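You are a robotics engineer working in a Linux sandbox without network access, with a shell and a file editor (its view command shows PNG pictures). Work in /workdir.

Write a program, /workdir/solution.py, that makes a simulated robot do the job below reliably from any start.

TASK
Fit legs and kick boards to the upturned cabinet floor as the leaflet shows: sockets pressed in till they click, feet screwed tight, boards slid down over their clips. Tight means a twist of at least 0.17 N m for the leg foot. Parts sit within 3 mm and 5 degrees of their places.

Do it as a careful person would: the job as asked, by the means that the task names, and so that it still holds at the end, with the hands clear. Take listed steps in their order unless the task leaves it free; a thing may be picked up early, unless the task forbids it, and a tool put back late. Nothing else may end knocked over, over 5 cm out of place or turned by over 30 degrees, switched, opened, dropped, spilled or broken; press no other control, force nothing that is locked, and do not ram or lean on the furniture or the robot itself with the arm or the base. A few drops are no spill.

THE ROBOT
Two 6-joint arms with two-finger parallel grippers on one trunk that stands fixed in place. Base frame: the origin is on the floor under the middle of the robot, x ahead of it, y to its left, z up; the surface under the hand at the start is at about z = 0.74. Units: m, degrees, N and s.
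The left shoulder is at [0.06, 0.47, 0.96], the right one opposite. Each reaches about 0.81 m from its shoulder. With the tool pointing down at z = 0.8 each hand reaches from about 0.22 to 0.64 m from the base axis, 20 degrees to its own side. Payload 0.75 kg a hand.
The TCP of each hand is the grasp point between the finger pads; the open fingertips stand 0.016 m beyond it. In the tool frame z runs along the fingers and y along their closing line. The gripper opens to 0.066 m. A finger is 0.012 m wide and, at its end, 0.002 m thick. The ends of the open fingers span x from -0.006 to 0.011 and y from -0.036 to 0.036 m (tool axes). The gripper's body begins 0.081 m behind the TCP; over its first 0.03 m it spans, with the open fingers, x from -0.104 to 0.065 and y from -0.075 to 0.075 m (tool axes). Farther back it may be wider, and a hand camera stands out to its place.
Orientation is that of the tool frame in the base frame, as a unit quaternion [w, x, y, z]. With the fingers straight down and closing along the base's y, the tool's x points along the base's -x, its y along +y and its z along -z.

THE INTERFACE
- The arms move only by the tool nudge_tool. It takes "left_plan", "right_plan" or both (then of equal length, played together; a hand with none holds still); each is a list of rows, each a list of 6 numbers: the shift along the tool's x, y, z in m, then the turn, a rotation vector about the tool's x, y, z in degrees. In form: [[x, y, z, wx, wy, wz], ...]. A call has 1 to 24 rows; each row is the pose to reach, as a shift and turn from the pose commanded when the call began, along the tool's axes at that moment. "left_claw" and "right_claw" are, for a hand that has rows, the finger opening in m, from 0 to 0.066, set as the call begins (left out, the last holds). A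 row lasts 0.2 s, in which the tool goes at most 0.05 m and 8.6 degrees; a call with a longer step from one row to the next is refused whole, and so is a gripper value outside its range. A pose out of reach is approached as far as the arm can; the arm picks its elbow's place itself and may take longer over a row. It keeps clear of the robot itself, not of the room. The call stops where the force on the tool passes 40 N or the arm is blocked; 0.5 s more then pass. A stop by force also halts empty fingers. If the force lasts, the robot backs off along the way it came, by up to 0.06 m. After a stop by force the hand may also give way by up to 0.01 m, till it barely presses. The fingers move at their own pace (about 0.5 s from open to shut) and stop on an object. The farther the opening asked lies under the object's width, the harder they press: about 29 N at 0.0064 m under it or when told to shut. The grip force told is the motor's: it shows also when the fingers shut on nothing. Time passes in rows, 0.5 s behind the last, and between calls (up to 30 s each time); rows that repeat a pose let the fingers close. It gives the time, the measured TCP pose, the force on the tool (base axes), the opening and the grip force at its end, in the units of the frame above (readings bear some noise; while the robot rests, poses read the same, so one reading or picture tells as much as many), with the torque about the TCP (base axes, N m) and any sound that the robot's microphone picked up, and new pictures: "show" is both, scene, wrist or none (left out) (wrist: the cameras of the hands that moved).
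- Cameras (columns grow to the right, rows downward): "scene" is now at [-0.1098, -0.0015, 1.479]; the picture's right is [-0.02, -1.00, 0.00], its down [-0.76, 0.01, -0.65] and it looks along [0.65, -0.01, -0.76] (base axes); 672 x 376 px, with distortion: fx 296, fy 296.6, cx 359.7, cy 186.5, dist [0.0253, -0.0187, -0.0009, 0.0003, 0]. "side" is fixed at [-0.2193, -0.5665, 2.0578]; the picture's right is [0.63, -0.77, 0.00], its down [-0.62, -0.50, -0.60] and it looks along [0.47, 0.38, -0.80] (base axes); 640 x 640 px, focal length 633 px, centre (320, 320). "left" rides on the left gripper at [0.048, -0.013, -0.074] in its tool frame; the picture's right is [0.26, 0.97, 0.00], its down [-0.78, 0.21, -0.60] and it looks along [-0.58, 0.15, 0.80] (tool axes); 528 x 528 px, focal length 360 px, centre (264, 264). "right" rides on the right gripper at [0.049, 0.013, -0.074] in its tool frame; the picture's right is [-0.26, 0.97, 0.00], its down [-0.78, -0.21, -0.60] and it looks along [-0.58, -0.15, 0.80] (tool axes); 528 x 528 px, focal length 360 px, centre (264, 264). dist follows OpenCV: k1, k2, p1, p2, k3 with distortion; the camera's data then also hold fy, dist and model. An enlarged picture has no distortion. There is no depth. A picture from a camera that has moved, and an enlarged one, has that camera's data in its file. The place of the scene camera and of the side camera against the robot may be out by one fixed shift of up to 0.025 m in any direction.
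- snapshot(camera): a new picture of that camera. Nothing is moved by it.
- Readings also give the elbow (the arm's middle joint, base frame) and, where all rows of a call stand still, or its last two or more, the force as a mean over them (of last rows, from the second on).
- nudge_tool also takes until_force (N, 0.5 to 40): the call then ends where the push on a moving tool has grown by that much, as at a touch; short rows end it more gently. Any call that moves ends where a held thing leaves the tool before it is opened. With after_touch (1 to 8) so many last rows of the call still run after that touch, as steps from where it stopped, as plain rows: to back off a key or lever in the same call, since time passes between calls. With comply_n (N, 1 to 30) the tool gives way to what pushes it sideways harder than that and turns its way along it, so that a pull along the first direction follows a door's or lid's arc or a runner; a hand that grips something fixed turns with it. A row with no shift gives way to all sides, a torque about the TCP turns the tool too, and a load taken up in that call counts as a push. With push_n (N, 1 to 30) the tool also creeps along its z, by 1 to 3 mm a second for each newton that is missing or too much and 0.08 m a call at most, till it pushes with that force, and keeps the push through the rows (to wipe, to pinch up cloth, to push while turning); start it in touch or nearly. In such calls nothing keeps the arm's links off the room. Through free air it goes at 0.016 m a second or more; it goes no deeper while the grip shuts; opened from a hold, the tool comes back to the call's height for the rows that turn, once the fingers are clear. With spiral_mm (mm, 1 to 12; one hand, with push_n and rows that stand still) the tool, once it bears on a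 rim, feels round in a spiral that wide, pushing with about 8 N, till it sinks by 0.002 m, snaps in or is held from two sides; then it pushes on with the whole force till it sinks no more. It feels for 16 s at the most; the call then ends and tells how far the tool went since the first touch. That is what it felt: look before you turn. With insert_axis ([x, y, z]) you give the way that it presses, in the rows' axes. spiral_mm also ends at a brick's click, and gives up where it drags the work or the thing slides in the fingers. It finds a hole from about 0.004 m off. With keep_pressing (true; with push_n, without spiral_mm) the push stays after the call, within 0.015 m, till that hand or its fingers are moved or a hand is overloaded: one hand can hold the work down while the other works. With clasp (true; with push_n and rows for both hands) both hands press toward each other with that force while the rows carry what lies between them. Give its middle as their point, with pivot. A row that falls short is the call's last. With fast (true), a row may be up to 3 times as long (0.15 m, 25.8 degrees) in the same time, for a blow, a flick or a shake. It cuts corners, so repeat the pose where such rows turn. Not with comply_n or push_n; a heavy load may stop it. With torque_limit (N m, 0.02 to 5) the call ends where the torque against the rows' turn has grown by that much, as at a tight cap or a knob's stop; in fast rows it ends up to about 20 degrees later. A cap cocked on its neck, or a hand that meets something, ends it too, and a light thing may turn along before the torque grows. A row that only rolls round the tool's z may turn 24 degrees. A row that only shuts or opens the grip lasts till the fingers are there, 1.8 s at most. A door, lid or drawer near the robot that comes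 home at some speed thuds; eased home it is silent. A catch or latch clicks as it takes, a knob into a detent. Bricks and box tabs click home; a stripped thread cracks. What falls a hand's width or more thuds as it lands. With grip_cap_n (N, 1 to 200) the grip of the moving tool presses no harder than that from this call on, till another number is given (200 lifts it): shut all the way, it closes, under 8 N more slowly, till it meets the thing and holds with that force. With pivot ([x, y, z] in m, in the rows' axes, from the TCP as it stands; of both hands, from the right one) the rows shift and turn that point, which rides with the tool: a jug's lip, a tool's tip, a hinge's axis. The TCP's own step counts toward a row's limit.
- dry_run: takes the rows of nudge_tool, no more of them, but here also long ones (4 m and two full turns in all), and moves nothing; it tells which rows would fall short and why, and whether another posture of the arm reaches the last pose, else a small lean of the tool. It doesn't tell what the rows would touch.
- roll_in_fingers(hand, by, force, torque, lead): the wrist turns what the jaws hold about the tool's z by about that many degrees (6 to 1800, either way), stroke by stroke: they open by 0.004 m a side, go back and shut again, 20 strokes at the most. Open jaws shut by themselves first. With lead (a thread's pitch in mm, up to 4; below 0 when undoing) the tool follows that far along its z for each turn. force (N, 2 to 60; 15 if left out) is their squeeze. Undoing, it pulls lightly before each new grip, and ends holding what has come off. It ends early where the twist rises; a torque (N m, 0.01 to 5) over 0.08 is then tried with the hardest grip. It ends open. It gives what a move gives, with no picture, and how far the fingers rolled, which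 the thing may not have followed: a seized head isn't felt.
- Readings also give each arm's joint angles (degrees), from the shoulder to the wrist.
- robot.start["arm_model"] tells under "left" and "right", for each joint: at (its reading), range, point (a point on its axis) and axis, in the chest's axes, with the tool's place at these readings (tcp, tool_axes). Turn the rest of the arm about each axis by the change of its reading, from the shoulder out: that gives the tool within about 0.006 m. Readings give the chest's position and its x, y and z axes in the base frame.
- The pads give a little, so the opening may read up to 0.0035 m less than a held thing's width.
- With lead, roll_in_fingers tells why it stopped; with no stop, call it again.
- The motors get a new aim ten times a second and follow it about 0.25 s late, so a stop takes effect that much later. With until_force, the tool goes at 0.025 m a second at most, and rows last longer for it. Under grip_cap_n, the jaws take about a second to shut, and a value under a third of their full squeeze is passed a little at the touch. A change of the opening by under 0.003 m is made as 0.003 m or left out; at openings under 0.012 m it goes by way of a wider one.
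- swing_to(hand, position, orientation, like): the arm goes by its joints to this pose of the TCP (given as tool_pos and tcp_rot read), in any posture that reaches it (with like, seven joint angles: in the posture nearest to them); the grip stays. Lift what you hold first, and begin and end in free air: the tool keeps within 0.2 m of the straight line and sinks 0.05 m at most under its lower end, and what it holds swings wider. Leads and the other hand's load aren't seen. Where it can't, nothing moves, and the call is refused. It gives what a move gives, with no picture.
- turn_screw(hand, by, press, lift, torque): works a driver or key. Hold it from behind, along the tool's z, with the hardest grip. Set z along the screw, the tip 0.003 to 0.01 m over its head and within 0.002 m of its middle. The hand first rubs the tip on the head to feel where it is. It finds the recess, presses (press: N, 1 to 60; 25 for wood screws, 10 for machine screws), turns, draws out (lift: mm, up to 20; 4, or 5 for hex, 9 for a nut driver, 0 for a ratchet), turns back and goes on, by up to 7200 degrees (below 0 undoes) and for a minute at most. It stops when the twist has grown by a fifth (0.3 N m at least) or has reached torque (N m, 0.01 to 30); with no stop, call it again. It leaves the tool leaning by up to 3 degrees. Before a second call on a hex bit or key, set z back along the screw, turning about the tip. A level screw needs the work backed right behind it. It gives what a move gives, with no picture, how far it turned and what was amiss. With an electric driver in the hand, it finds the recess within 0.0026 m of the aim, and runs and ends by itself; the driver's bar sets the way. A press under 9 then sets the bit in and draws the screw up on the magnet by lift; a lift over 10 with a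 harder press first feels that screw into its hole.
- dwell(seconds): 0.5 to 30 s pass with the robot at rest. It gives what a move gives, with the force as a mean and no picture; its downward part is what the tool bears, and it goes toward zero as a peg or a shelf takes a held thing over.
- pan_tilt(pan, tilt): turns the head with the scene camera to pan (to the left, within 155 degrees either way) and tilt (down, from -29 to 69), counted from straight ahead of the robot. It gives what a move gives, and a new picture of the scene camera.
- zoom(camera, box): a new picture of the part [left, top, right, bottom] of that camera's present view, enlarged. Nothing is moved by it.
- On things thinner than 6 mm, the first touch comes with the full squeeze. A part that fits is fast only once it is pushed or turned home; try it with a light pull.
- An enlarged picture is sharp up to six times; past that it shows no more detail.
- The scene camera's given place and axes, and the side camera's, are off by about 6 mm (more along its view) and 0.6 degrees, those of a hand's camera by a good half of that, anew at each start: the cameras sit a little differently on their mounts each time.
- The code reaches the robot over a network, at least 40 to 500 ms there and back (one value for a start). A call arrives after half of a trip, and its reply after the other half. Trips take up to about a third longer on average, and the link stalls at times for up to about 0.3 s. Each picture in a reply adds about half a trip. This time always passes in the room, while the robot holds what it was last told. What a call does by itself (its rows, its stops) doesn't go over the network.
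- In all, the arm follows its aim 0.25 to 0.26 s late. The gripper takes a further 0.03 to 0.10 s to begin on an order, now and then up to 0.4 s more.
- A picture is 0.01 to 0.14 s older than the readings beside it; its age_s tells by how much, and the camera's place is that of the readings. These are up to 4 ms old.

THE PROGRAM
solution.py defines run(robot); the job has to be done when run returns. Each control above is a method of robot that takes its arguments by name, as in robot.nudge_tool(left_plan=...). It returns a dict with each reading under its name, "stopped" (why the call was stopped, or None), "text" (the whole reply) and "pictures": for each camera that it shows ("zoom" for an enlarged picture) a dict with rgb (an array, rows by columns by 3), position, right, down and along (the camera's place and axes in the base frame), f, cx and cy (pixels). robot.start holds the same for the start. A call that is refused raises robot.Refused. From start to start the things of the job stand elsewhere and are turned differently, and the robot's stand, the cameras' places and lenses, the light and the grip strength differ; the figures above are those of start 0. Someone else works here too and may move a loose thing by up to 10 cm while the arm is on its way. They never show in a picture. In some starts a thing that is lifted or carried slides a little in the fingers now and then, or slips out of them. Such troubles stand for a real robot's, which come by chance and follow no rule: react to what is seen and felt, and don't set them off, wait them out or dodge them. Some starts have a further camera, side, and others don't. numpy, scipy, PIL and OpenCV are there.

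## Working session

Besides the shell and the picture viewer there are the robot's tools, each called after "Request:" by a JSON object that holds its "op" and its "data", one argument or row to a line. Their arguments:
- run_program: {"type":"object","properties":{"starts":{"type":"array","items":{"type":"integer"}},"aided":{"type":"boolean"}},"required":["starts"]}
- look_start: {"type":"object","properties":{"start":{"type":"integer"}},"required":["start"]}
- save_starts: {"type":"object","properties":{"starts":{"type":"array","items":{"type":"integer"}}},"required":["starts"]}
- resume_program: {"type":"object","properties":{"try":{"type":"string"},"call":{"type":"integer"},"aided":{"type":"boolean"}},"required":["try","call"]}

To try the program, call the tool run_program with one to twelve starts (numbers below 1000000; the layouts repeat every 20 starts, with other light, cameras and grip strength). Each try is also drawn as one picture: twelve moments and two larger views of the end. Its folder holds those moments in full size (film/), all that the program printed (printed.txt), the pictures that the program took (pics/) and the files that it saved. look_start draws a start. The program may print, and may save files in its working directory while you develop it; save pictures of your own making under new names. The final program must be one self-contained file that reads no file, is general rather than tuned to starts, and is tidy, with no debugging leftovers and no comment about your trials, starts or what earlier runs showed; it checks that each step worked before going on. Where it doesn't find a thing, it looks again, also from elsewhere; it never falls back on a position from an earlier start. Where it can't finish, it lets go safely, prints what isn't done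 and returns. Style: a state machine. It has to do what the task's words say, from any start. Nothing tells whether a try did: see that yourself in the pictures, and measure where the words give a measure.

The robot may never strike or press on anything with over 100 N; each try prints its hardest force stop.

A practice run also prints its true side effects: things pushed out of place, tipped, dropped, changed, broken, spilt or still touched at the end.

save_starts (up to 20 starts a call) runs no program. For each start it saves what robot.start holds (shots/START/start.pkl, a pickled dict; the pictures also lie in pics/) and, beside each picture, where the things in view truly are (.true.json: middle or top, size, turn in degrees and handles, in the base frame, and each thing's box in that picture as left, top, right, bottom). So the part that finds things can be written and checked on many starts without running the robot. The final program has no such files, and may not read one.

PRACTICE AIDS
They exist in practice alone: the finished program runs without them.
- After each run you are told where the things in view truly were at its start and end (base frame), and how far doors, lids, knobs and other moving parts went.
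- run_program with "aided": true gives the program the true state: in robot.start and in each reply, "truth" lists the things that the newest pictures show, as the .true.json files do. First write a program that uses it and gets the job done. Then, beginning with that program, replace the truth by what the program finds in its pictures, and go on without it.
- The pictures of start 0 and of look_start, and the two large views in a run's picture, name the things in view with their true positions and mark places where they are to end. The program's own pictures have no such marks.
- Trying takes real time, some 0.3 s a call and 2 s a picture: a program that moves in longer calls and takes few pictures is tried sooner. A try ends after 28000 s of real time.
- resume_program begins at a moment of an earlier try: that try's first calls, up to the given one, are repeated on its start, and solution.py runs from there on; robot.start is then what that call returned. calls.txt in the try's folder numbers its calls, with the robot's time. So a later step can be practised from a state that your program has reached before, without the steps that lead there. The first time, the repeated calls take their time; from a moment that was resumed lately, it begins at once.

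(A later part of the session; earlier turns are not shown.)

View /workdir/tmp/s.jpg

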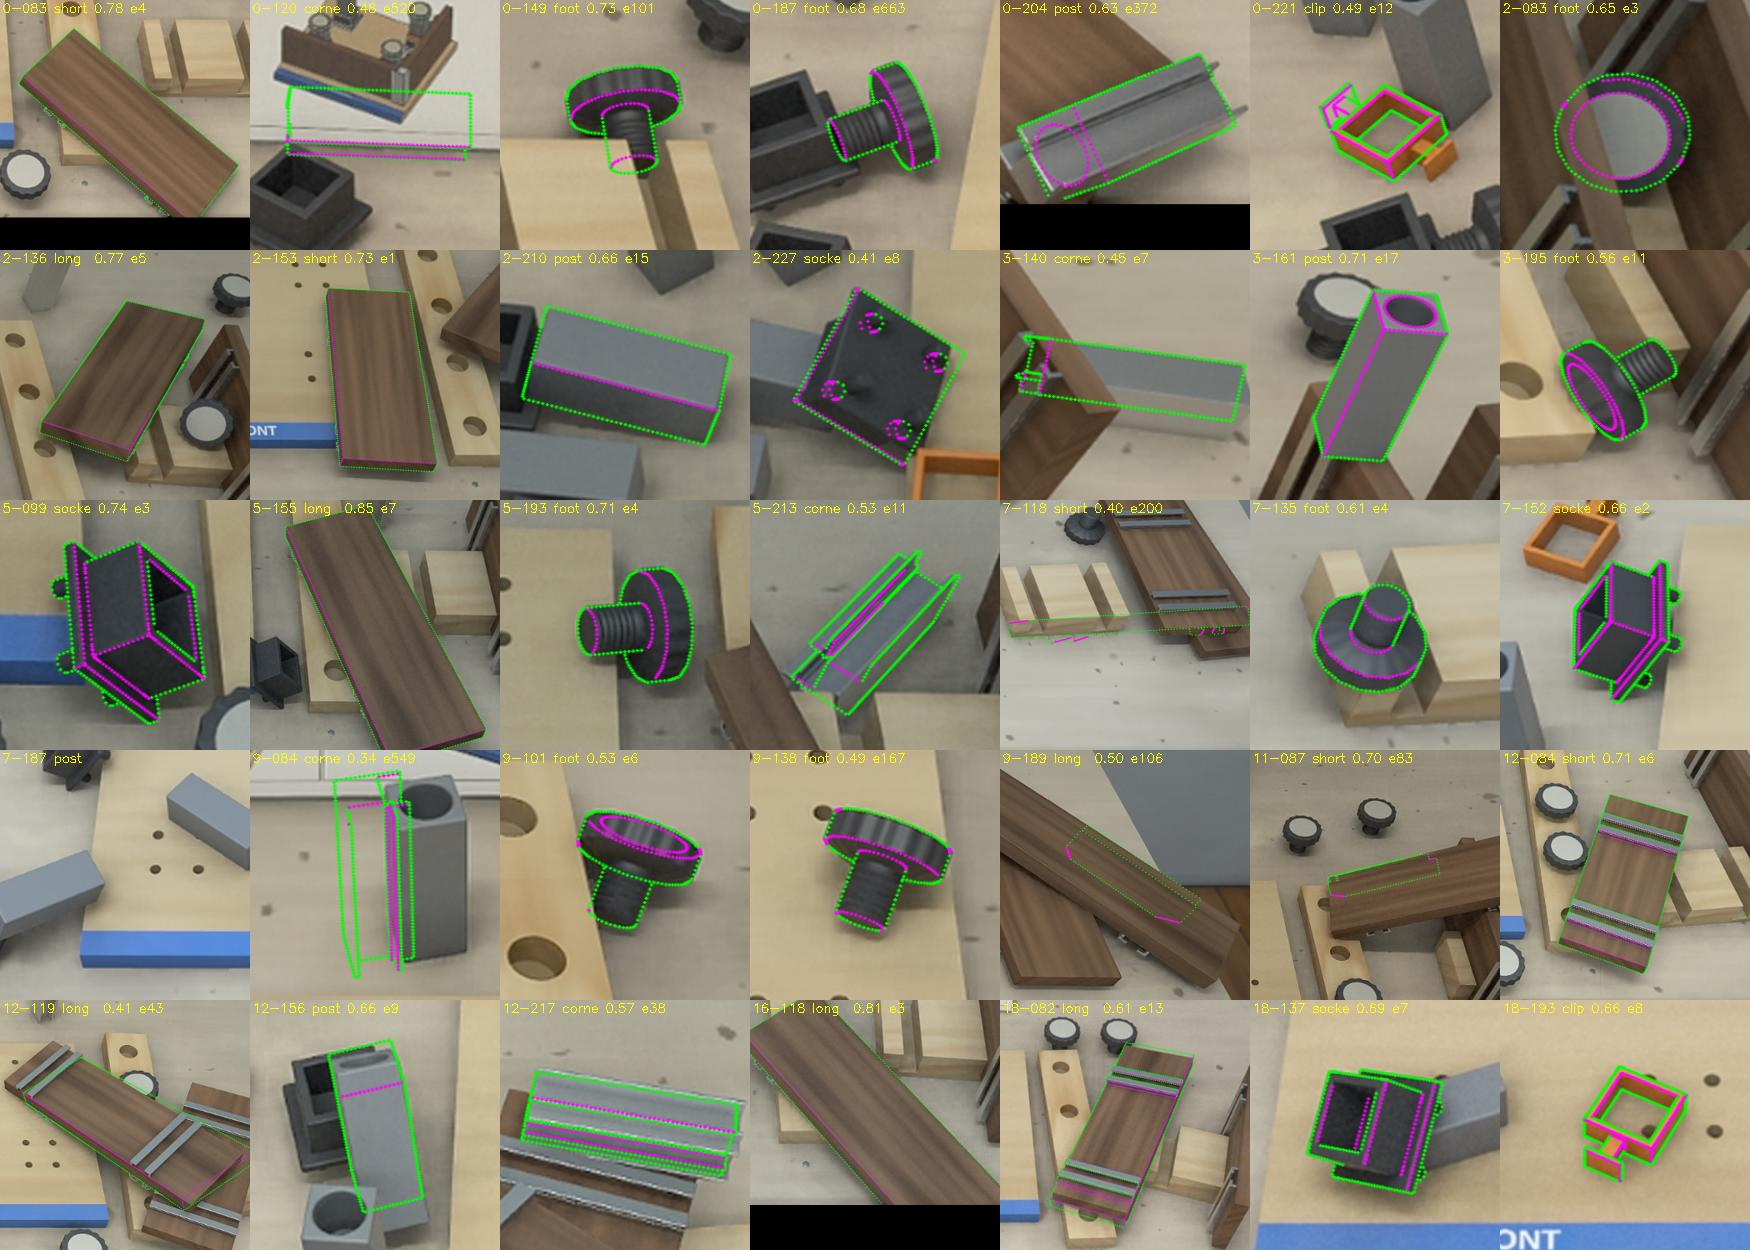

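```bash
cd /workdir && python3 build.py && cat src/p1_base.py src/p9_job.py
```

```text
"""Fit legs, kick boards and corner trim to an upturned cabinet floor.

The floor's hole pattern calibrates the head camera and both arms. Every part is
then found, measured again from the hand, gripped, measured in the fingers, set
in its place and checked. Poses are 4x4 matrices in the base frame; lengths are
in metres and angles in radians unless a name or a helper says otherwise.
"""
import collections
import contextlib
import copy
import functools
import itertools
from dataclasses import dataclass

import cv2
import numpy as np
from scipy.optimize import least_squares
from scipy.spatial import ConvexHull
from scipy.spatial.transform import Rotation

MM = 1e-3
DEG = np.pi / 180
BENCH_Z = 0.74
UP = np.array([0.0, 0.0, 1.0])


# ---------------------------------------------------------------- poses

def pose(position=(0, 0, 0), rotation=None):
    out = np.eye(4)
    out[:3, 3] = position
    if rotation is not None:
        out[:3, :3] = rotation
    return out


def shift(x=0.0, y=0.0, z=0.0):
    return pose((x, y, z))


def axis_turn(axis, angle):
    """Rotation matrices about a coordinate axis, for one angle or an array."""
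    angle = np.asarray(angle, float)
    i, j = (axis + 1) % 3, (axis + 2) % 3
    out = np.zeros(angle.shape + (3, 3))
    out[..., axis, axis] = 1
    out[..., i, i] = out[..., j, j] = np.cos(angle)
    out[..., j, i] = np.sin(angle)
    out[..., i, j] = -out[..., j, i]
    return out


def turn(axis, degrees):
    return pose(rotation=axis_turn("xyz".index(axis), degrees * DEG))


def inverse(frame):
    out = np.zeros_like(frame)
    back = np.swapaxes(frame[..., :3, :3], -1, -2)
    out[..., :3, :3] = back
    out[..., :3, 3] = -(back @ frame[..., :3, 3:])[..., 0]
    out[..., 3, 3] = 1
    return out


def apply(frame, points):
    return points @ np.swapaxes(frame[..., :3, :3], -1, -2) + frame[..., None, :3, 3]


def step_pose(step):
    """The pose for a shift and a rotation vector."""
    return pose(step[:3], cv2.Rodrigues(np.asarray(step[3:], float))[0])


def pose_step(frame):
    """The shift and the rotation vector of a pose."""
    return np.concatenate([frame[..., :3, 3], Rotation.from_matrix(frame[..., :3, :3]).as_rotvec()], -1)


def gap(a, b):
    """Distance and angle between two poses."""
    step = pose_step(inverse(a) @ b)
    return np.linalg.norm(step[:3]), np.linalg.norm(step[3:])


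def raised(frames, height):
    out = np.array(frames)
    out[..., 2, 3] += height
    return out


def heading(frame):
    return np.arctan2(frame[1, 0], frame[0, 0])


def unit(vectors):
    return vectors / np.maximum(np.linalg.norm(vectors, axis=-1, keepdims=True), 1e-12)


def quaternion_pose(position, wxyz):
    return pose(position, Rotation.from_quat(np.roll(wxyz, -1)).as_matrix())


TOOL_DOWN = turn("y", 180)


class Trouble(Exception):
    """A step did not work out."""
# ---------------------------------------------------------------- the job

MOST_SETBACKS = 36
MOST_FETCHES = 90


class Job:
    """The state machine: each state is a method that gives the next one."""

    def __init__(self, robot):
        self.robot = robot
        self.hands = [Hand(robot, "left"), Hand(robot, "right")]
        self.head = self.world = self.pick = self.routes = self.doubted = None
        self.setbacks = self.fetches = self.searches = self.fumbles = 0
        self.urgency = {}

    def run(self, state):
        while state and self.setbacks < MOST_SETBACKS + 10:
            try:
                state = state()
            except (Trouble, self.robot.Refused, ValueError, LookupError) as trouble:
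                print(f"Setback: {trouble}.")
                self.setbacks += 1
                state = self.recover
        self.report()

    def report(self):
        done = [thing.seat for thing in self.world.things if thing.fast and thing.misfit <= 1] if self.world else []
        left = collections.Counter(seat.kind.name for seat in SEATS if seat not in done)
        print("Not done: " + ", ".join(f"{count} x {name}" for name, count in left.items()) if left else "All parts are fitted.")

    def clear_for(self, worker=None):
        """Park every hand but the one that is to work."""
        for hand in self.hands:
            if hand is not worker:
                hand.park()

    def look_at(self, thing):
        """Bring a hand's camera over a thing; give that hand."""
        hand, posture = best_lookout(self.world, self.hands, thing)
        self.clear_for(hand)
        hand.travel(posture, OPEN)
        return hand

    def urgent(self, thing):
        """Whether a loose part lies on the cabinet floor, or will be shut in by what is fitted before it."""
        world = self.world
        key = thing, thing.frame.tobytes(), world.open_seats()[0].kind
        if key not in self.urgency and world.panel.covers(thing.middle[None], 0.13)[0]:
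            later, seat = world.foreseen(thing.kind)
            now, then = (Routes(one, self.hands, seat).ease(thing) for one in (world, later))
            self.urgency[key] = now < HOPELESS and (world.on_floor(thing) or then > max(now + 6, 12))
        return self.urgency.get(key, False)

    # States

    def calibrate(self):
        for hand in self.hands:
            hand.swing(hand.rest)
        self.head = Head(self.robot)
        self.world = World(calibrate(self.head, self.hands))
        for hand in self.hands:
            hand.world, hand.parked = self.world, True
        return self.survey

    def survey(self):
        """Find what is missing with the head's camera."""
        self.clear_for()
        finder = Finder(self.head.overview(self.world.bench, 2, 3), self.world)
        finder.review()
        finder.complete()
        self.world.adopt()
        return self.search if any(map(self.world.missing, PARTS)) and self.searches < 6 else self.choose

    def search(self):
        """Look for what is still missing with the hands' cameras, from new places each time."""
        world = self.world
        self.searches += 1
        for (x, y), hand in itertools.product(((0, 0.08), (0.17, 0.1), (0.1, 0.33), (-0.1, 0.33), (0, 0.52)), self.hands):
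            for joints in lookouts(hand, world.floor @ shift(x, y * hand.sign), 3)[self.searches % 3:][:1]:
                if any(map(world.missing, PARTS)):
                    self.clear_for(hand)
                    hand.travel(joints, OPEN)
                    Finder(hand.look(), world).add(PARTS, 0.5, lying=True)
        world.adopt()
        return self.choose

    def confirm(self):
        """Look closely at a part that showed only faintly, and search for it if it is not there."""
        thing = next(thing for thing in self.world.loose(*PARTS) if thing.faint)
        thing.faint = False
        hand = self.look_at(thing)
        try:
            hand.sight(thing)
        except Trouble:
            return self.search
        return self.choose

    def choose(self):
        """Settle what to do next, and with which hand."""
        world, seats = self.world, self.world.open_seats()
        if self.doubted:
            return self.inspect
        if any(thing.faint for thing in world.loose(*PARTS)):
            return self.confirm
        if world.unfinished():
            return self.fasten
        if not seats or self.fetches >= MOST_FETCHES:
            return self.finish
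        urgent = [thing for thing in world.loose(*PARTS) if self.urgent(thing)]
        for thing in (thing for thing in urgent if thing.kind is not seats[0].kind):
            later, seat = world.foreseen(thing.kind)
            self.routes = Routes(later, self.hands, seat)
            self.routes.add_detours([thing], use_floor=False)
            cost, self.pick = self.routes.best_detour(Routes(world, self.hands, seat).picks([thing], (0, *SKEWS)))
            if cost < HOPELESS:
                return self.fetch
        things = world.loose(seats[0].kind)
        for group, seat in itertools.product(([thing for thing in things if thing in urgent], things), seats):
            if group:
                self.routes = Routes(world, self.hands, seat)
                cost, self.pick = self.routes.best_pick(group)
                if cost < HOPELESS:
                    return self.fetch
        self.setbacks += 4
        if not things:
            world.phantoms, self.searches = [], 0
        for thing in things:
            world.dismiss(thing)
        raise Trouble(f"no {seats[0].kind.name} was found that a hand can fit")

    def fetch(self):
        pick, hand = self.pick, self.pick.arm
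        self.fetches += 1
        self.clear_for(hand)
        if not hand.approach(pick):
            return self.choose
        hand.take(pick)
        hand.lift()
        hand.measure_load()
        return self.deliver

    def deliver(self):
        """Fit the load, unless it is not its turn or another grip would do much better."""
        hand, routes, thing = self.pick.arm, self.routes, self.pick.thing
        if routes.world is not self.world or routes.extra[self.pick.index] >= 1:
            return self.put_down
        grip = inverse(hand.hold)
        costs = routes.fitting_costs(hand, grip[None], np.array([hand.width]), [thing])[:, 0]
        if costs.min() > REGRIP + 1 and costs.min() > min(routes.set_down(hand, grip, hand.width, thing)[0], HOPELESS):
            return self.put_down
        self.doubted = routes.seat
        hand.fit(routes.seat, routes.twins[costs.argmin()])
        if thing.kind not in (SOCKETS, FEET):
            rise = hand.gauge(thing)
            if np.isnan(rise):
                return self.check
            thing.fast = rise < 2 * MM
        self.doubted = None
        return self.check

    def put_down(self):
        """Stand the load on a free spot, or else where it came from."""
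        hand = self.pick.arm
        self.fumbles += 1
        if self.fumbles > 3:
            hand.abandon()
        else:
            spot = self.routes.set_down(hand, inverse(hand.hold), hand.width, hand.load)[1]
            hand.set_down(hand.load.origin if spot is None else spot)
        return self.check

    def fasten(self):
        """Screw or push home the part that stands in its seat."""
        world = self.world
        thing = world.unfinished()[0]
        thing.tries += 1
        if thing.kind is SOCKETS and thing.tries % 3 == 0:
            thing.loosen()
            return self.choose
        if thing.askew or thing.kind in BOARDS:
            self.routes = Routes(world, self.hands, thing.seat)
            self.pick = self.routes.best_shift(thing)
            return self.adjust
        hand, how = (best_sweep if thing.kind is FEET else best_push)(world, self.hands, thing)
        self.clear_for(hand)
        self.doubted = thing.seat
        (hand.screw if thing.kind is FEET else hand.tamp)(thing, how)
        thing.frame, thing.fast, self.doubted = world.home(thing.seat), True, None
        return self.check

    def adjust(self):
        """Move a fitted board or trim within its play."""
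        hand, thing = self.pick.arm, self.pick.thing
        self.clear_for(hand)
        hand.reseat(self.pick)
        if hand.gauge(thing) > 2 * MM:
            raise Trouble(f"the {thing.kind.name} is not home")
        thing.fast = True
        return self.check

    def inspect(self):
        """Look closely at a seat where something went wrong: is a part in it, and if not, are its guides there?"""
        world, seat, self.doubted = self.world, self.doubted, None
        part = next((thing for thing in world.things if thing.seat is seat), Thing(seat.kind, world.berth(seat), seat))
        elsewhere = part not in world.things and self.pick.thing in world.loose(seat.kind) and not self.pick.thing.covers(part.middle[None])[0]
        for thing in [part] * (not elsewhere) + [guide for guide in world.guides(seat) if guide.kind in (POSTS, *BOARDS)]:
            rise = self.look_at(thing).gauge(thing, 0.3 if thing in world.things else 0.56)
            if np.isnan(rise):
                world.things = [other for other in world.things if other is not thing]
            elif thing is part:
                world.things = [other for other in world.things if other is not part and (other.seat or other.kind is not part.kind)]
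                world.things.append(part)
                part.fast = rise < 2 * MM and part.kind not in (SOCKETS, FEET)
                break
        return self.check

    def check(self):
        """See where the cabinet floor lies now, and whether the loose things are still in their places."""
        world, self.fumbles = self.world, 0
        self.clear_for()
        finder = Finder(self.head.overview(world.bench, 1, 2), world)
        finder.find_floor()
        for thing in world.all(*BOARDS, TRIMS):
            if thing.fast or thing.seat and thing.kind in BOARDS:
                Finder(self.head.look(thing.corners, 0.02), world).judge(thing)
        changed = finder.review() or any(map(world.missing, PARTS))
        return self.finish if self.setbacks >= MOST_SETBACKS else self.survey if changed else self.choose

    def recover(self):
        """Get the working hand free, and remember the pose in which things went wrong."""
        if not self.world:
            return self.calibrate if self.setbacks < 4 else None
        for hand in (hand for hand in self.hands if not hand.parked):
            self.world.failures.append((hand, hand.tool_at(hand.wanted)))
            hand.withdraw()
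        if any(hand.load for hand in self.hands):
            return self.put_down
        return self.finish if self.setbacks >= MOST_SETBACKS else self.check

    def finish(self):
        self.clear_for()


def run(robot):
    job = Job(robot)
    job.run(job.calibrate)
```

```bash
cd /workdir && cat src/p7_plan.py
```

```text
# ---------------------------------------------------------------- planning

PAD = np.array([2.5, 0.0, 8.0]) * MM
HOVER = 0.05
NEVER = 1e3
HOPELESS = 100.0
SKEWS = (-12, 12, -22, 22, -32, 32)
REGRIP = 4.0
SWEEP_STEP = 5
X, Y = np.eye(3)[:2]

# Where a kind can be pinched: point and width in millimetres, closing line, and extra cost.
# Only the pinches that cost less than 1 are good enough for fitting.
PINCHES = {
    SOCKETS: [((0, 0, 30.5), 40.6, Y, 0), ((11, 0, 32), 40.6, Y, 1.2), ((-11, 0, 32), 40.6, Y, 1.2), ((0, 0, 13.5), 53.4, Y, 2)],
    POSTS: [((0, 0, 58), 29.4, Y, 0), ((0, 0, 70), 29.4, Y, 0.5), ((0, 0, 40), 29.4, Y, 1), ((0, 0, 18), 29.4, Y, 1.2),
            ((6, 0, 73), 29.4, Y, 1.5), ((-6, 0, 73), 29.4, Y, 1.5)],
    CLIPS: [((0, 0, 10.5), 37.4, Y, 0), ((8, 0, 10.5), 53.3, X, 0.7), ((11, 0, 9), 37.4, Y, 1.2), ((-11, 0, 9), 37.4, Y, 1.2)],
    FEET: [((0, 0, 32), 48.2, Y, 0), ((0, 0, 12), 20, Y, 2)],
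    TRIMS: [((3.3, 9.6, 85), 27.8, X, 0), ((9.6, 3.3, 85), 27.8, Y, 0), ((3.3, 9.6, 60), 27.8, X, 1), ((9.6, 3.3, 60), 27.8, Y, 1),
            ((0, 18.8, 90), 21.2, X, 6), ((18.8, 0, 90), 21.2, Y, 6)],
    **{kind: [((0, -8, 70), 16, Y, 0), ((0, -8, 78), 16, Y, 0.4), ((-20, -8, 71), 16, Y, 0.3), ((20, -8, 71), 16, Y, 0.3),
              ((0, -8, 20), 16, Y, 2)] + [((rail, y, z), 26.8, X, 3) for y in (7.5, 9) for z in (45, 60)]
       for kind, rail in zip(BOARDS, (-70, 57.5))}}

# Where the shut fingertips push a part down, in millimetres.
CROWNS = {SOCKETS: (17.7, 0, 40), POSTS: (12, 12, 80), CLIPS: (27, 0, 11), TRIMS: (-1.5, -1.5, 90)}
FINGERTIP = np.array([2.5, 0.0, 16.0]) * MM

# The trim goes on leaning, so that the tips of its inner walls are lowest.
TRIM_TIPS = np.array([13.9, 13.9, 0.0]) * MM
TRIM_LEAN = 20


def skin(corners, spacing):
    """Points spread over a convex solid's surface."""
    shares = np.random.default_rng(0).dirichlet([0.4] * 3, 300)
    points = np.concatenate([corners, *(shares @ corners[face] for face in ConvexHull(corners).simplices)])
    return points[np.unique(points // spacing, axis=0, return_index=True)[1]]


@functools.cache
def hand_skin(sign):
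    """Points on a shut hand, and the way each moves as it opens."""
    parts = [(skin(corners, spacing * MM), side) for side in (-1, 1) for corners, spacing in zip(finger(side, 0), (6, 15))]
    parts += [(skin(corners, 19 * MM), 0) for corners in hand_body(sign)]
    return np.concatenate([points for points, _ in parts]), np.concatenate([np.full(len(points), side) for points, side in parts])


def hand_points(sign, tools, openings):
    points, sides = hand_skin(sign)
    points = points + np.multiply.outer(np.multiply.outer(np.broadcast_to(openings, len(tools)), sides / 2), Y)
    return apply(tools, points)


def tilt_of(tools):
    return np.arccos(np.clip(-tools[..., 2, 2], -1, 1)) / DEG


def backed(tools, distance):
    """Tool poses drawn back, half upward and half along the fingers."""
    out = np.array(tools)
    out[..., :3, 3] += distance * unit(UP - tools[..., :3, 2])
    return out


def leaning(trim, inward, depth, lean=TRIM_LEAN):
    """A trim's pose, leant toward the legs about its tips; these are moved by millimetres across each board and down."""
    tips = TRIM_TIPS + np.array([inward, inward, -depth]) * MM
    return trim @ pose(tips) @ step_pose(np.r_[0, 0, 0, unit(Y - X) * lean * DEG]) @ pose(-TRIM_TIPS)


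@functools.cache
def grips_of(kind):
    """The tool's poses in a part's frame, with the width and the cost of each grip."""
    both_ways = not any(np.allclose(twin, turn("z", 180)) for twin in kind.twins)
    rows = [(pose(np.array(point) * MM) @ turn("z", 90 * line[0] + flip) @ turn("y", angle) @ TOOL_DOWN @ pose(-PAD), width * MM, cost)
            for point, width, line, cost in PINCHES[kind] for flip in (0, 180)[:1 + both_ways]
            for angle in np.r_[-70:71:5, 80:281:10]]
    tools, widths, costs = map(np.array, zip(*rows))
    gaps = np.array([kind.shape.distance(points) for points in hand_points(1, tools, widths + 2 * MM)])
    free = (gaps > np.where(hand_skin(1)[1], 0, 5 * MM)).all(1)
    free[free] = [fingers(width + 4 * MM).distance(apply(inverse(tool), kind.shape.points)).min() > 1.2 * MM
                  for tool, width in zip(tools[free], widths[free])]
    return tools[free], widths[free], costs[free]


def vagueness(arm, kind, grip, width):
    """How far a part may lie off along its x in this grip, for all that the hand's camera shows of it."""
    trace = Trace(arm.view_from(grip, width), kind.shape, np.eye(4), MM)
    if len(trace.index) < 6:
        return np.inf
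    rates = np.array([trace.misses(step_pose(1e-5 * step)) for step in np.eye(6)]) / 1e-5
    return np.sqrt(np.linalg.inv(rates @ rates.T + np.eye(6))[0, 0])


def opening_for(width):
    return np.minimum(width + 14 * MM, OPEN)


def strain(arm, tools):
    """How awkward these tool poses are for an arm."""
    joints, wrist_ahead = arm.solve(tools) / DEG, tools[..., 0, 3] - HAND_LENGTH * tools[..., 0, 2]
    near_limits = np.stack([(joints[..., 1] - 58) / 7, (40 - joints[..., 2]) / 13, (joints[..., 2] - 140) / 10,
                            (abs(joints[..., 3]) - 100) / 50, (24 - joints[..., 4]) / 10, (joints[..., 4] - 108) / 10,
                            (abs(joints[..., 5]) - 145) / 20, (0.18 - wrist_ahead) / 0.03])
    cost = (np.maximum(near_limits, 0) ** 2).sum(0) + (tilt_of(tools) / 45) ** 2 + (joints[..., 5] / 250) ** 2
    return np.nan_to_num(cost, nan=NEVER)


def clearance(world, points, ignore=(), mates=(), most=20 * MM):
    """For each set of points (sets, points, 3), its least distance from the bench and the things on it."""
    gaps = np.minimum(points[..., 2].min(1) - BENCH_Z + 5 * MM, most)
    things = [(thing, thing.corners) for thing in world.things if thing not in ignore]
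    for tall in (False, True):
        group = [(thing, corners) for thing, corners in things if (thing.kind is CARDS) == tall]
        owners, which = np.nonzero(points[..., 2] < max([corners[:, 2].max() for _, corners in group], default=0) + most)
        low = points[owners, which]
        for thing, corners in group:
            near = np.flatnonzero(abs(low[:, 1] - thing.middle[1]) < np.ptp(corners[:, 1]) / 2 + 2 * most)
            near = near[((low[near] > corners.min(0) - most) & (low[near] < corners.max(0) + most)).all(1)]
            np.minimum.at(gaps, owners[near], thing.distance(low[near]) + 6 * MM * (thing in mates))
    return gaps


def arm_clearance(world, arm, tools, openings, ignore=(), mates=(), most=20 * MM):
    """The same for a hand and its forearm."""
    gaps = []
    for k in range(0, len(tools), 1000):
        some = tools[k:k + 1000]
        links = chain(arm.shoulder, np.nan_to_num(arm.solve(some)))[1]
        forearm = links[:, 3:4] + (links[:, 2:3] - links[:, 3:4]) * np.linspace(0, 0.7, 12)[:, None] - 0.04 * UP
        hand = hand_points(arm.sign, some, np.broadcast_to(openings, len(tools))[k:k + 1000])
        hand[:, hand_skin(arm.sign)[1] == 0, 2] -= 5 * MM
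        gaps.append(clearance(world, np.concatenate([hand, forearm], 1), ignore, mates, most))
    return np.concatenate(gaps or [[]])


def reach_costs(world, arm, stations, openings, ignore=(), mates=()):
    """The cost of working at the first of these tool poses and passing through the others."""
    costs = strain(arm, stations[0])
    openings = np.broadcast_to(openings, costs.shape)
    for tools in stations[1:]:
        fine = costs < NEVER
        costs[fine] = np.maximum(costs[fine], strain(arm, tools[fine]))
    gaps = np.full(len(costs), 20 * MM)
    for tools in stations:
        fine = (costs < NEVER) & (gaps > 2 * MM)
        gaps[fine] = np.minimum(gaps[fine], arm_clearance(world, arm, tools[fine], openings[fine], ignore, mates))
    return np.where(gaps > 2 * MM, costs + (np.maximum(11 * MM - gaps, 0) / (4.5 * MM)) ** 2, NEVER)


def around(point, tilts, angles, tip):
    """Tool poses that bring a point of the tool to a point, leaning and turned by these angles."""
    return np.array([pose(point) @ turn("z", angle) @ turn("y", tilt) @ TOOL_DOWN @ pose(-tip) for tilt in tilts for angle in angles])


def wheel_of(frame):
    return apply(frame, 32 * MM * UP[None])[0]


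def free_turn(world, arm, tools, foot):
    """For each pose in a sequence, through how many of the next ones the open hand can go on."""
    fine = reach_costs(world, arm, [tools, raised(tools, -foot.seat.short)], OPEN, [foot]) - (tilt_of(tools) / 45) ** 2 < 2.2
    fine[1:] &= abs(np.diff(np.nan_to_num(arm.solve(tools)), axis=0)).max(1) < 25 * DEG
    stops = np.r_[np.flatnonzero(~fine), len(tools)]
    return stops[np.searchsorted(stops, np.arange(len(tools)))] - np.arange(len(tools))


def best_sweep(world, arms, foot):
    """The arm with the longest clockwise sweep about a foot's wheel, and the sweep's poses about the origin."""
    wheel, options = pose(wheel_of(world.home(foot.seat)) + foot.seat.short * UP), []
    for arm, tilt in itertools.product(arms, range(-60, 61, 5)):
        tools = around((0, 0, 0), [tilt], np.arange(360, -360, -SWEEP_STEP), PAD - 3 * MM * UP)
        runs = free_turn(world, arm, wheel @ tools, foot)
        options.append((runs.max() * (1 - abs(tilt) / 150), arm, tools[runs.argmax():][:runs.max()]))
    _, arm, sweep = max(options, key=lambda option: option[0])
    if len(sweep) < 4:
        raise Trouble("no hand can turn the foot")
    return arm, sweep


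def best_push(world, arms, thing):
    """The arm and the tool's pose that best set the shut fingertips on top of a part."""
    crown = apply(thing.frame, np.array([CROWNS[thing.kind]]) * MM)[0]
    tools = around(crown, range(-60, 61, 10), range(0, 360, 15), FINGERTIP)
    stations = [tools, raised(tools, world.home(thing.seat)[2, 3] - thing.frame[2, 3]), raised(tools, 0.03)]
    mates = [other for other in world.things if other.seat]
    costs = np.array([reach_costs(world, arm, stations, 0, [thing], mates) for arm in arms])
    if costs.min() >= NEVER:
        raise Trouble(f"no hand can push the {thing.kind.name} down")
    which, where = np.unravel_index(costs.argmin(), costs.shape)
    return arms[which], tools[where]


def best_lookout(world, arms, thing):
    """The arm and the posture that best hold the open hand's camera over a thing."""
    tools = around(np.r_[thing.middle[:2], thing.corners[:, 2].max() + 0.03], range(-50, 51, 10), range(0, 360, 30), FINGERTIP)
    costs = np.array([reach_costs(world, arm, [tools], OPEN) for arm in arms])
    if costs.min() >= NEVER:
        raise Trouble(f"no hand can look at the {thing.kind.name}")
    which, where = np.unravel_index(costs.argmin(), costs.shape)
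    return arms[which], arms[which].solve(tools[where])


@dataclass
class Pick:
    """A way to take a thing up: the tool's pose in the thing's frame before the fingers shut, and after."""
    cost: float
    thing: Thing
    arm: Arm
    approach: np.ndarray
    grip: np.ndarray
    index: int
    width: float
    opening: float


class Routes:
    """The cheapest ways to bring parts of one kind to a seat, if need be by setting them down in between."""

    def __init__(self, world, arms, seat):
        self.world, self.arms, self.seat, self.kind = world, arms, seat, seat.kind
        self.grips, self.widths, self.extra = grips_of(self.kind)
        self.twins = np.array(self.kind.twins)
        self.spots = self.onward = None

    def values(self):
        """For each arm and grip, the cost of the rest of the way."""
        values, exact = np.full((len(self.arms), len(self.grips)), NEVER), self.extra < 1
        for row, arm in zip(values, self.arms):
            row[exact] = self.fitting_costs(arm, self.grips[exact], self.widths[exact], self.world.loose(self.kind)).min(0)
        return values

    def fitting_costs(self, arm, grips, widths, ignore):
        """For each twin of the seat and each grip, the cost of fitting the part."""
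        world, home = self.world, self.world.home(self.seat)
        tools = (home @ self.twins[:, None] @ grips).reshape(-1, 4, 4)
        low = raised(tools, self.seat.short)
        stations = [low, raised(tools, self.seat.depth + 0.015), raised(low, 0.015), raised(low, 0.035)]
        if self.kind is TRIMS:
            stations.append(leaning(raised(home, self.seat.depth), 6, -12) @ inverse(home) @ tools)
        mates = [thing for thing in world.touching(Thing(self.kind, home)) if thing.seat] + [world.panel]
        costs = reach_costs(world, arm, stations, np.tile(widths + 8 * MM, len(self.twins)), ignore, mates)
        costs = 1.5 * costs + world.mishaps(arm, low)
        for k in np.flatnonzero(costs < NEVER) if self.kind in BOARDS else ():
            costs[k] += min(vagueness(arm, self.kind, grips[k], widths[k]) / (0.6 * MM), 3) ** 2
        costs += (np.maximum(tilt_of(tools @ arm.mount) - 70, 0) / (1 if self.kind is POSTS else 15)) ** 2
        return np.where(tilt_of(tools) < 68, np.minimum(costs, NEVER), NEVER).reshape(len(self.twins), -1)

    def table_costs(self, arm, frames, grips, openings, ignore, mates=(), thorough=True):
        """For parts that rest in these poses, the cost of each twin of each grip."""
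        if len(frames) > 1 and len(frames) * len(self.twins) * len(grips) > 40000:
            return np.concatenate([self.table_costs(arm, half, grips, openings, ignore, mates, thorough)
                                   for half in np.array_split(frames, 2)])
        tools = frames[:, None, None] @ self.twins[:, None] @ grips
        costs, steep = np.full(tools.shape[:3], NEVER), tilt_of(tools) < 76
        tools, openings = tools[steep], np.broadcast_to(openings, steep.shape)[steep]
        stations = [tools] + [backed(tools, 0.3 * HOVER), backed(tools, HOVER), raised(tools, 0.03)] * thorough
        costs[steep] = reach_costs(self.world, arm, stations, openings, ignore, [self.world.panel, *mates])
        costs[steep] += self.world.mishaps(arm, tools)
        return costs

    def free_spots(self, rests, ignore, use_floor, count=36):
        """Poses in which a part can be set down with room around it."""
        world = self.world
        ticks = [np.arange(low + 0.03, high - 0.03, 0.012) for low, high in world.bench.T]
        places = np.stack(np.meshgrid(*ticks, [BENCH_Z]), -1).reshape(-1, 3)
        places = places[world.panel.covers(places, -0.028) & use_floor | ~world.panel.covers(places, 0.03)]
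        places += UP * world.support(self.kind, places)[:, None]
        room = np.minimum.reduce([thing.distance(places + 0.01 * UP) for thing in world.things[1:] if thing not in ignore])
        merit = np.minimum(room, 0.08) - 0.2 * np.linalg.norm(places[:, :2] - (0.32, 0), axis=1)
        merit[(room < 0.032) | (places[:, 0] > 0.62)] = -np.inf
        spots = []
        while count and merit.max() > -np.inf:
            place, count = places[merit.argmax()], count - 1
            merit[np.linalg.norm(places - place, axis=1) < 0.05] = -np.inf
            spots += [pose(place) @ turn("z", angle) @ rest for rest in rests
                      for angle in np.arange(0, self.kind.span(rest) - 8, 15)]
        spots = np.reshape(spots, (-1, 4, 4))
        points = apply(spots, self.kind.skin)
        sound = ((points[..., :2] > world.bench[0]) & (points[..., :2] < world.bench[1])).all((1, 2))
        sound &= world.panel.covers(points).all(1) | ~world.panel.covers(points, 8 * MM).any(1)
        points[..., 2] += 0.015
        return spots[sound & (clearance(world, points, (*ignore, world.panel)) > 0.014)]

    def add_detours(self, things, use_floor=True):
        """Work out, backward from the seat, what it costs to go on from each free spot."""
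        rests = self.kind.rests[:1] if self.kind.upright(things[0].frame) else self.kind.rests
        ignore = things if len(things) == 1 else ()
        self.spots = self.free_spots(rests, ignore, use_floor)
        usual = np.flatnonzero((self.extra < 1) | (len(rests) > 1))
        costs = np.array([self.table_costs(arm, self.spots, self.grips[usual], opening_for(self.widths[usual]), ignore,
                                           thorough=False).min(1) for arm in self.arms]) + self.extra[usual]
        for _ in range(3):
            self.onward = np.minimum(REGRIP + (0.5 * costs + self.values[:, None, usual]).min((0, 2)), NEVER / 5)
            self.values[:, usual] = np.minimum(self.values[:, usual], (0.5 * costs + self.onward[:, None]).min(1, initial=NEVER))

    def set_down(self, arm, grip, width, thing):
        """The cost of going on by way of a free spot, and the part's pose there."""
        if self.spots is None:
            self.add_detours([thing])
        costs = self.table_costs(arm, self.spots, grip[None], min(width + 10 * MM, OPEN), [thing])[..., 0]
        costs = 0.5 * costs + self.onward[:, None]
        if not costs.size or costs.min() > NEVER / 2:
            return NEVER, None
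        spot, twin = np.unravel_index(costs.argmin(), costs.shape)
        return costs.min(), self.spots[spot] @ self.twins[twin]

    def picks(self, things, skews=(0,)):
        """The ways to take these things up; a skewed grip lets the part turn in the closing fingers."""
        for thing, skew, arm in itertools.product(things, skews, self.arms):
            frame = spun(thing.frame, thing.middle, turn("z", skew))
            widths = self.widths * (1 + 0.7 * abs(np.sin(skew * DEG)))
            mates = [other for other in self.world.touching(thing) if other.seat]
            for openings, tight in ((opening_for(widths), 0), (np.minimum(widths + 8 * MM, OPEN), 1)):
                costs = self.table_costs(arm, frame[None], self.grips, openings, [thing], mates)[0]
                for k in np.flatnonzero((costs.min(0) < NEVER) & (openings - widths > 6 * MM)):
                    grip = self.twins[costs[:, k].argmin()] @ self.grips[k]
                    cost = costs[:, k].min() + self.extra[k] + tight + (skew / 13) ** 2
                    yield Pick(cost, thing, arm, inverse(thing.frame) @ frame @ grip, grip, k, self.widths[k], openings[k])

    def ease(self, thing):
        return min((pick.cost for pick in self.picks([thing])), default=NEVER)

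    def best_shift(self, thing):
        """The narrowest pick of a fitted part, with the fingers clear of its other walls."""
        def rank(pick):
            room = fingers(pick.opening).distance(apply(inverse(pick.grip), self.kind.shape.points)).min()
            return pick.width, pick.opening, pick.cost + 2 * max(3.3 - room / MM, 0)

        return min(self.picks([thing]), key=rank)

    def best_pick(self, things):
        """The first move of the cheapest way for any of these things, with the whole way's cost."""
        picks = list(self.picks(things))
        ways = [(pick.cost + self.values[self.arms.index(pick.arm), pick.index], pick) for pick in picks]
        cost, best = min(ways, key=lambda way: way[0], default=(NEVER, None))
        for upright in (True, False):
            group = [thing for thing in things if self.kind.upright(thing.frame) == upright]
            if group and cost > (REGRIP + 3 if upright or len(group) == len(things) else HOPELESS):
                self.add_detours(group)
                cost, best = self.best_detour([pick for pick in picks if pick.thing in group], cost, best)
                if cost > 2 * REGRIP + 3:
                    cost, best = self.best_detour(self.picks(group, SKEWS), cost, best)
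        return cost, best

    def best_detour(self, picks, cost=NEVER, best=None):
        """The cheapest of these picks by way of a free spot, if it beats the best so far."""
        for pick in sorted(picks, key=lambda pick: pick.cost)[:60]:
            if pick.cost + self.onward.min(initial=NEVER) < cost:
                whole = pick.cost + self.set_down(pick.arm, pick.grip, pick.width, pick.thing)[0]
                if whole < cost:
                    cost, best = whole, pick
        return cost, best
```

```bash
cd /workdir && sed -n 1,290p src/p6_things.py
```

```text
# ---------------------------------------------------------------- things

def resting(shape, down):
    """A shape's pose when it lies at the origin on the face that looks this way."""
    planes = ConvexHull(shape.corners).equations
    plane = planes[(planes[:, :3] @ down).argmax()]
    frame = pose(rotation=Rotation.align_vectors(-UP, plane[:3])[0].as_matrix())
    return shift(*-(frame[:2, :3] @ shape.middle), -plane[3]) @ frame


@dataclass(eq=False)
class Kind:
    """A sort of thing: its tint is a span of brightness and one of warmth, both against the bench's."""
    name: str
    shape: Shape
    count: int
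    tint: tuple
    downs: tuple = ()
    twins: tuple = (np.eye(4),)
    metal: bool = False

    def __post_init__(self):
        shape = self.shape
        self.rests = [resting(shape, down) for down in ((0, 0, -1), *self.downs)]
        points = np.random.default_rng(0).uniform(shape.low, shape.high, (3000, 3))
        self.filling = points[shape.distance(points) < -0.8 * MM][:90]
        self.skin = shape.points[::max(1, len(shape.points) // 200)]

    def span(self, rest):
        """The turn in degrees after which a part that rests in this way looks the same again."""
        return 360 / len([twin for twin in self.twins if np.allclose(twin[:3, :3] @ rest[2, :3], rest[2, :3])])

    def upright(self, frame):
        return any((frame @ twin)[2, 2] > 0.95 for twin in self.twins)

    def alike(self, frame, other, distance, degrees):
        """Whether two poses are within this distance and turn, for all that the part's symmetry shows."""
        apart = np.linalg.norm((frame - other)[:3] @ np.r_[self.shape.middle, 1])
        turned_by = max(((frame @ twin)[:3, :3] * other[:3, :3]).sum() for twin in self.twins)
        return apart < distance and turned_by > 1 + 2 * np.cos(degrees * DEG)

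    def marks(self, frame):
        """Points of a thing in this pose that show its tint; bright metal shows it on top only."""
        points = apply(frame, self.filling)
        if self.metal and abs(frame[2, 2]) > 0.9:
            points[:, 2] = apply(frame, self.shape.corners)[:, 2].max()
        return points


def turns(count):
    return tuple(turn("z", 360 * k / count) for k in range(count))


def flipped(shape, axis):
    return pose(UP * shape.high[2]) @ step_pose(np.r_[0, 0, 0, np.pi * unit(np.array(axis, float))])


def by_bore(frame, view, others=()):
    """A post's pose, turned end for end unless its bore shows where the pose has it."""
    eye = apply(inverse(frame), view.eye[None])[0]
    top = eye[2] > POST.middle[2]
    end = POST.high[2] * top * UP
    spokes = axis_turn(2, np.arange(24) * 15 * DEG)[..., 0]
    rim, bore = (apply(frame, end + radius * MM * spokes) for radius in (13, 9.6))
    seen = view.clear(rim, others) & view.clear(bore, others)
    if unit(eye - end)[2] * (1 if top else -1) < 0.25 or seen.sum() < 8:
        return frame
    outer, inner = (view.sample(view.shades, view.pixels(ring[seen])).mean(1) for ring in (rim, bore))
    return frame if (np.median(abs(outer - inner)) > 0.15) == top else frame @ flipped(POST, (1, 0, 0))


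WOOD, WALNUT = (-0.6, 0.7, 0.09, 0.5), (-1.7, -0.3, 0.1, 0.52)
BOARD_DOWNS = (0, -1, 0), (0, 1, 0), (0, 0, 1)
SOCKETS = Kind("socket", SOCKET, 4, (-4, -0.65, -0.5, -0.02), ((1, 0, 0.26), (0, 0, 1)), turns(4))
POSTS = Kind("post", POST, 4, (-1.5, -0.2, -0.45, -0.08), ((1, 0, 0), (0, 0, 1)), turns(4))
CLIPS = Kind("clip", CLIP, 4, (-1.6, 0.5, 0.55, 3), ((0, 1, 0), (-1, 0, 0)), (np.eye(4), flipped(CLIP, (1, 0, 0))))
FEET = Kind("foot", FOOT, 4, (-4, 1, -0.5, -0.09), ((1, 0, -0.54), (0, 0, 1)), turns(16))
LONG_BOARDS = Kind("long board", LONG_BOARD, 1, WALNUT, BOARD_DOWNS)
SHORT_BOARDS = Kind("short board", SHORT_BOARD, 1, WALNUT, BOARD_DOWNS)
TRIMS = Kind("corner trim", TRIM, 1, (-0.8, 0.3, -0.45, -0.11), ((-1, 0, 0), (1, 0, 0), (1, 1, 0)),
             (np.eye(4), flipped(TRIM, (1, 1, 0))), metal=True)
STRIPS = Kind("strip", STRIP, 1, WOOD, (), turns(2))
RACKS = Kind("rack", RACK, 1, WOOD, (), turns(2))
PANELS = Kind("floor", PANEL, 1, WOOD)
CARDS = Kind("leaflet", CARD, 1, WOOD)
BOARDS = LONG_BOARDS, SHORT_BOARDS
PARTS = *BOARDS, POSTS, FEET, SOCKETS, CLIPS, TRIMS
POCKET = 8 * MM
MOST_TRIES = 8
BENCH = np.array([[-0.232, -0.67], [0.42, 0.67]])


@dataclass(eq=False)
class Thing:
    """A thing on the bench.

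    One that has a seat is fast once it is found pressed or screwed home. Its misfit is the share
    of the tolerance by which it stands off, and it is askew if it is to be shifted within its play.
    """
    kind: Kind
    frame: np.ndarray
    seat: object = None
    score: float = 1.0
    faint: bool = False
    fast: bool = False
    askew: bool = False
    misfit: float = 0.0
    tries: int = 0
    origin: np.ndarray = None

    @property
    def middle(self):
        return apply(self.frame, self.kind.shape.middle[None])[0]

    @property
    def corners(self):
        return apply(self.frame, self.kind.shape.corners)

    def loosen(self):
        self.seat, self.fast, self.askew, self.misfit, self.origin = None, False, False, 0.0, self.frame

    def distance(self, points):
        return self.kind.shape.distance(apply(inverse(self.frame), points))

    def covers(self, points, margin=0.0):
        """Whether points lie over this thing's base."""
        local, shape = apply(inverse(self.frame), points)[..., :2], self.kind.shape
        return ((local > shape.low[:2] - margin) & (local < shape.high[:2] + margin)).all(-1)


def screens(things, around=None, margin=1.5 * MM):
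    """These things as what may hide another; with a thing given, only its neighbours."""
    return [(thing.kind.shape, thing.frame, margin) for thing in things if around is None or thing is not around
            and np.linalg.norm(thing.middle - around.middle) < thing.kind.shape.radius + around.kind.shape.radius + 0.1]


class Finder:
    """Finds things in one view by their tints and their edges."""

    def __init__(self, view, world):
        self.view, self.world, self.tints = view, world, {}
        self.shrink = max(1, round(1.2 * MM * view.focal / (view.eye[2] - BENCH_Z)))
        ticks = [np.arange(*span, 4 * MM) for span in world.bench.T]
        self.grid = np.stack(np.meshgrid(*ticks, [BENCH_Z]), -1).reshape(-1, 3)
        self.grid = self.grid[view.shows(view.pixels(self.grid))]
        small = cv2.resize(view.shades, None, fx=1 / self.shrink, fy=1 / self.shrink, interpolation=cv2.INTER_AREA)
        pixels = (np.moveaxis(np.indices(small.shape[:2])[::-1], 0, -1) + 0.5) * self.shrink - 0.5
        ground = view.on_level(pixels, BENCH_Z)[..., :2]
        self.unseen = ((ground < world.bench[0]) | (ground > world.bench[1])).any(-1).astype(np.uint8)
        self.unseen[[0, -1]] = self.unseen[:, [0, -1]] = 1
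        for hulls, frame, margin in view.screens:
            self.paint(self.unseen, hulls, frame, 2 * margin)
        small = small - self.bench_shade(small)
        self.brightness, self.warmth = small.mean(2), small[..., 0] - small[..., 2]

    def bench_shade(self, small):
        """The bench's own colour at each pixel, as a smooth surface."""
        y, x = np.indices(small.shape[:2]) / max(small.shape) - 0.5
        terms = np.dstack([x ** i * y ** j for i in range(4) for j in range(4 - i)]).astype(np.float32)
        bare = self.grid[self.sample(self.hidden(self.world.things), self.grid) == 0][::5]
        if len(bare) < 100:
            return np.median(small, (0, 1))
        known, shades = self.sample(terms, bare), self.sample(small, bare)
        level = np.median(shades, 0)
        misses = shades - level
        for width in (0.3, 0.15, 0.1, 0.07):
            weighted = known.T * np.exp(-(misses.mean(1) / width) ** 2 - (misses.std(1) / 0.04) ** 2)
            factors = np.linalg.solve(weighted @ known + 0.02 * np.eye(known.shape[1]), weighted @ (shades - level))
            misses = shades - level - known @ factors
        return level + terms @ factors

    def pixels(self, points):
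        return (self.view.pixels(points) + 0.5) / self.shrink - 0.5

    def sample(self, image, points):
        x, y = np.moveaxis(np.clip(self.pixels(points).round(), 0, np.array(image.shape[1::-1]) - 1).astype(int), -1, 0)
        return image[y, x]

    def paint(self, mask, hulls, frame, margin):
        for cloud in hulls.clouds:
            cloud = apply(frame, cloud)
            depth = ((cloud - self.view.eye) @ self.view.frame[:3, 2]).clip(0.02)
            outline = cv2.convexHull(self.pixels(cloud).clip(-5000, 5000).round().astype(np.int32))
            cv2.fillConvexPoly(mask, outline, 1)
            cv2.polylines(mask, [outline], True, 1, 1 + int(2 * margin * self.view.focal / depth.mean() / self.shrink))

    def hidden(self, things):
        """The pixels that are off the bench, or taken up by the hand or by these things."""
        mask = self.unseen.copy()
        for thing in things:
            self.paint(mask, thing.kind.shape, thing.frame, 1.5 * MM)
        return mask

    def tinted(self, tint):
        """For each pixel, from 1 where it has this tint to -1."""
        if tint not in self.tints:
            margins = [(self.brightness - tint[0]) / 0.1, (tint[1] - self.brightness) / 0.1,
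                       (self.warmth - tint[2]) / 0.04, (tint[3] - self.warmth) / 0.04]
            self.tints[tint] = np.clip(np.minimum.reduce(margins), -1, 1)
        return self.tints[tint]

    def evidence(self, kind, but=None):
        """The kind's tint; where a known thing shows, nothing counts against it, nor for it if they look alike."""
        things = self.world.all(CARDS, *PARTS) if kind in PARTS else self.world.things
        things = [thing for thing in things if thing is not but]
        alike = [thing for thing in things if max(thing.kind.tint[2], kind.tint[2]) < min(thing.kind.tint[3], kind.tint[3])]
        tint = self.tinted(kind.tint)
        return np.where(self.hidden(things), 0.7 * np.maximum(tint, 0) * (1 - self.hidden(alike)), tint)

    def guesses(self, kind, rest, evidence, count):
        """The likeliest rough poses of a kind that rests in this way."""
        shape = kind.shape
        places = self.grid + UP * self.world.support(kind, self.grid)[:, None]
        near = cv2.dilate(cv2.blur(evidence, (3, 3)), np.ones((17, 17), np.uint8))
        places = places[self.sample(near, places + UP * kind.marks(rest)[:, 2].mean()) > 0.3]
        places = places[~self.world.behind_card(places)]
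        reach = np.linalg.norm(apply(rest, shape.corners)[:, :2], axis=1).max()
        span = kind.span(rest)
        angles = np.linspace(0, span, round(span * DEG * reach / (6 * MM)), endpoint=False)
        cells = np.unique((places[:, :2] // 0.12) @ [1, 100], return_inverse=True)[1]
        fills, groups = [], []
        for k, angle in enumerate(angles):
            points = kind.marks(turn("z", angle) @ rest)
            fill = self.sample(evidence, places[:, None] + points[:10]).mean(1)
            fill[fill > -0.1] = self.sample(evidence, places[fill > -0.1, None] + points[10:]).mean(1)
            fills.append(fill)
            groups += [(fill[cells == cell].max(), k, cell) for cell in np.unique(cells[fill > 0.1])]
        rows = []
        for best, k, cell in sorted(groups)[-200:]:
            chosen = (cells == cell) & (fills[k] > max(0.1, best - 0.45))
            centre = places[chosen].mean(0)
            guess = Thing(kind, pose(centre) @ turn("z", angles[k]) @ rest)
            others = screens(self.world.all(*PARTS), guess)
            edges = edge_scores(self.view, shape, guess.frame, places[chosen] - centre, 3 * MM, others)
            rows += list(np.c_[edges * (1 + fills[k][chosen]), np.full(len(edges), angles[k]), places[chosen]])
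        rows = np.reshape(rows, (-1, 5))
        while count and len(rows):
            _, angle, *place = rows[rows[:, 0].argmax()]
            yield pose(place) @ turn("z", angle) @ rest, 2 * MM / reach / DEG
            alike = abs((rows[:, 1] - angle + span / 2) % span - span / 2) < 50
            rows, count = rows[~alike | (np.linalg.norm(rows[:, 2:] - place, axis=1) > 0.016)], count - 1

    def rate(self, thing, evidence=None):
        """Score how well a thing shows at its place; give how much of it is in sight, and the edges it explains."""
        shape, others = thing.kind.shape, screens(self.world.things, thing)
        trace = Trace(self.view, shape, thing.frame, 1.5 * MM, others)
        thing.score = 0.0
        if len(trace.index) < 12:
            return 0.0, 0.0
        weights, trust = trace.pull(thing.frame, 0.5 * MM)[1], trace.trust
        evidence = self.evidence(thing.kind, thing) if evidence is None else evidence
        votes = self.sample(evidence, thing.kind.marks(thing.frame))
        tint = np.clip(0.4 + votes.sum() / (abs(votes).sum() + 12), 0, 1)
        thing.score = tint * np.average(weights, weights=trust) * min(1.0, 0.5 + trace.sight)
        return trace.sight, (tint * weights - 0.3) @ trust * shape.spacing

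    def refine(self, thing, radius, angles=(0,)):
        """The pose near a thing's own in which it shows best."""
        shape, others = thing.kind.shape, screens(self.world.things, thing)
        frame = search_shape(shape, thing.frame, self.view, radius, angles, others, 1.5 * MM)
        return fit_shape(shape, frame, self.view, blurs=(1.5, 0.8, 0.5), others=others)[0]

    def candidates(self, kind, lying):
        evidence = self.evidence(kind).astype(np.float32)
        count = 4 + self.world.missing(kind) * (4 if kind in (CLIPS, TRIMS) else 1)
        upright = [kind.rests[0]] + [shift(z=POCKET) @ kind.rests[0]] * (kind in BOARDS)
        guesses = [guess for rest in upright + kind.rests[1:] * lying for guess in self.guesses(kind, rest, evidence, count)]
        found = []
        for frame, angle in guesses + [(frame, 1) for frame in self.world.niches(kind)]:
            thing = Thing(kind, frame)
            thing.frame = self.refine(thing, 6.1 * MM, (-angle, 0, angle))
            found.append((self.rate(thing, evidence)[1] * (1.15 if frame[2, 2] > 0.9 else 1), thing))
        if lying and self.world.failures and guesses and max(found, key=lambda one: one[0])[1].score < 0.7:
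            propped = self.propped(kind, [frame for frame, _ in guesses], evidence)
            found += [(0.92 * self.rate(thing, evidence)[1], thing) for thing in propped]
        return found

    def propped(self, kind, frames, evidence):
        """Parts at any slant, bred from these poses over a few generations to suit the picture."""
        shape, world, view = kind.shape, self.world, self.view
        for spread, coarse, kept in ((40, 4, 24), (20, 3, 16), (10, 2.2, 10), (5, 1.5, 6)):
            rated, shifts = [], disc(5 * coarse * MM, coarse * MM)
            for number, frame in zip(range(30 * kept), itertools.cycle(frames)):
                guess, spin = Thing(kind, frame), world.random.normal(0, spread * DEG * world.random.random(), 3)
                guess.frame = spun(frame, guess.middle, step_pose(np.r_[0, 0, 0, spin * (number >= len(frames))]))
                fills = self.sample(evidence, shifts[:, None] + apply(guess.frame, kind.filling)).mean(1)
                scores = edge_scores(view, shape, guess.frame, shifts, coarse * MM) * (1 + fills) ** 2
                rated.append((scores.max(), pose(shifts[scores.argmax()]) @ guess.frame))
            best = []
            for _, frame in sorted(rated, key=lambda one: -one[0]):
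```

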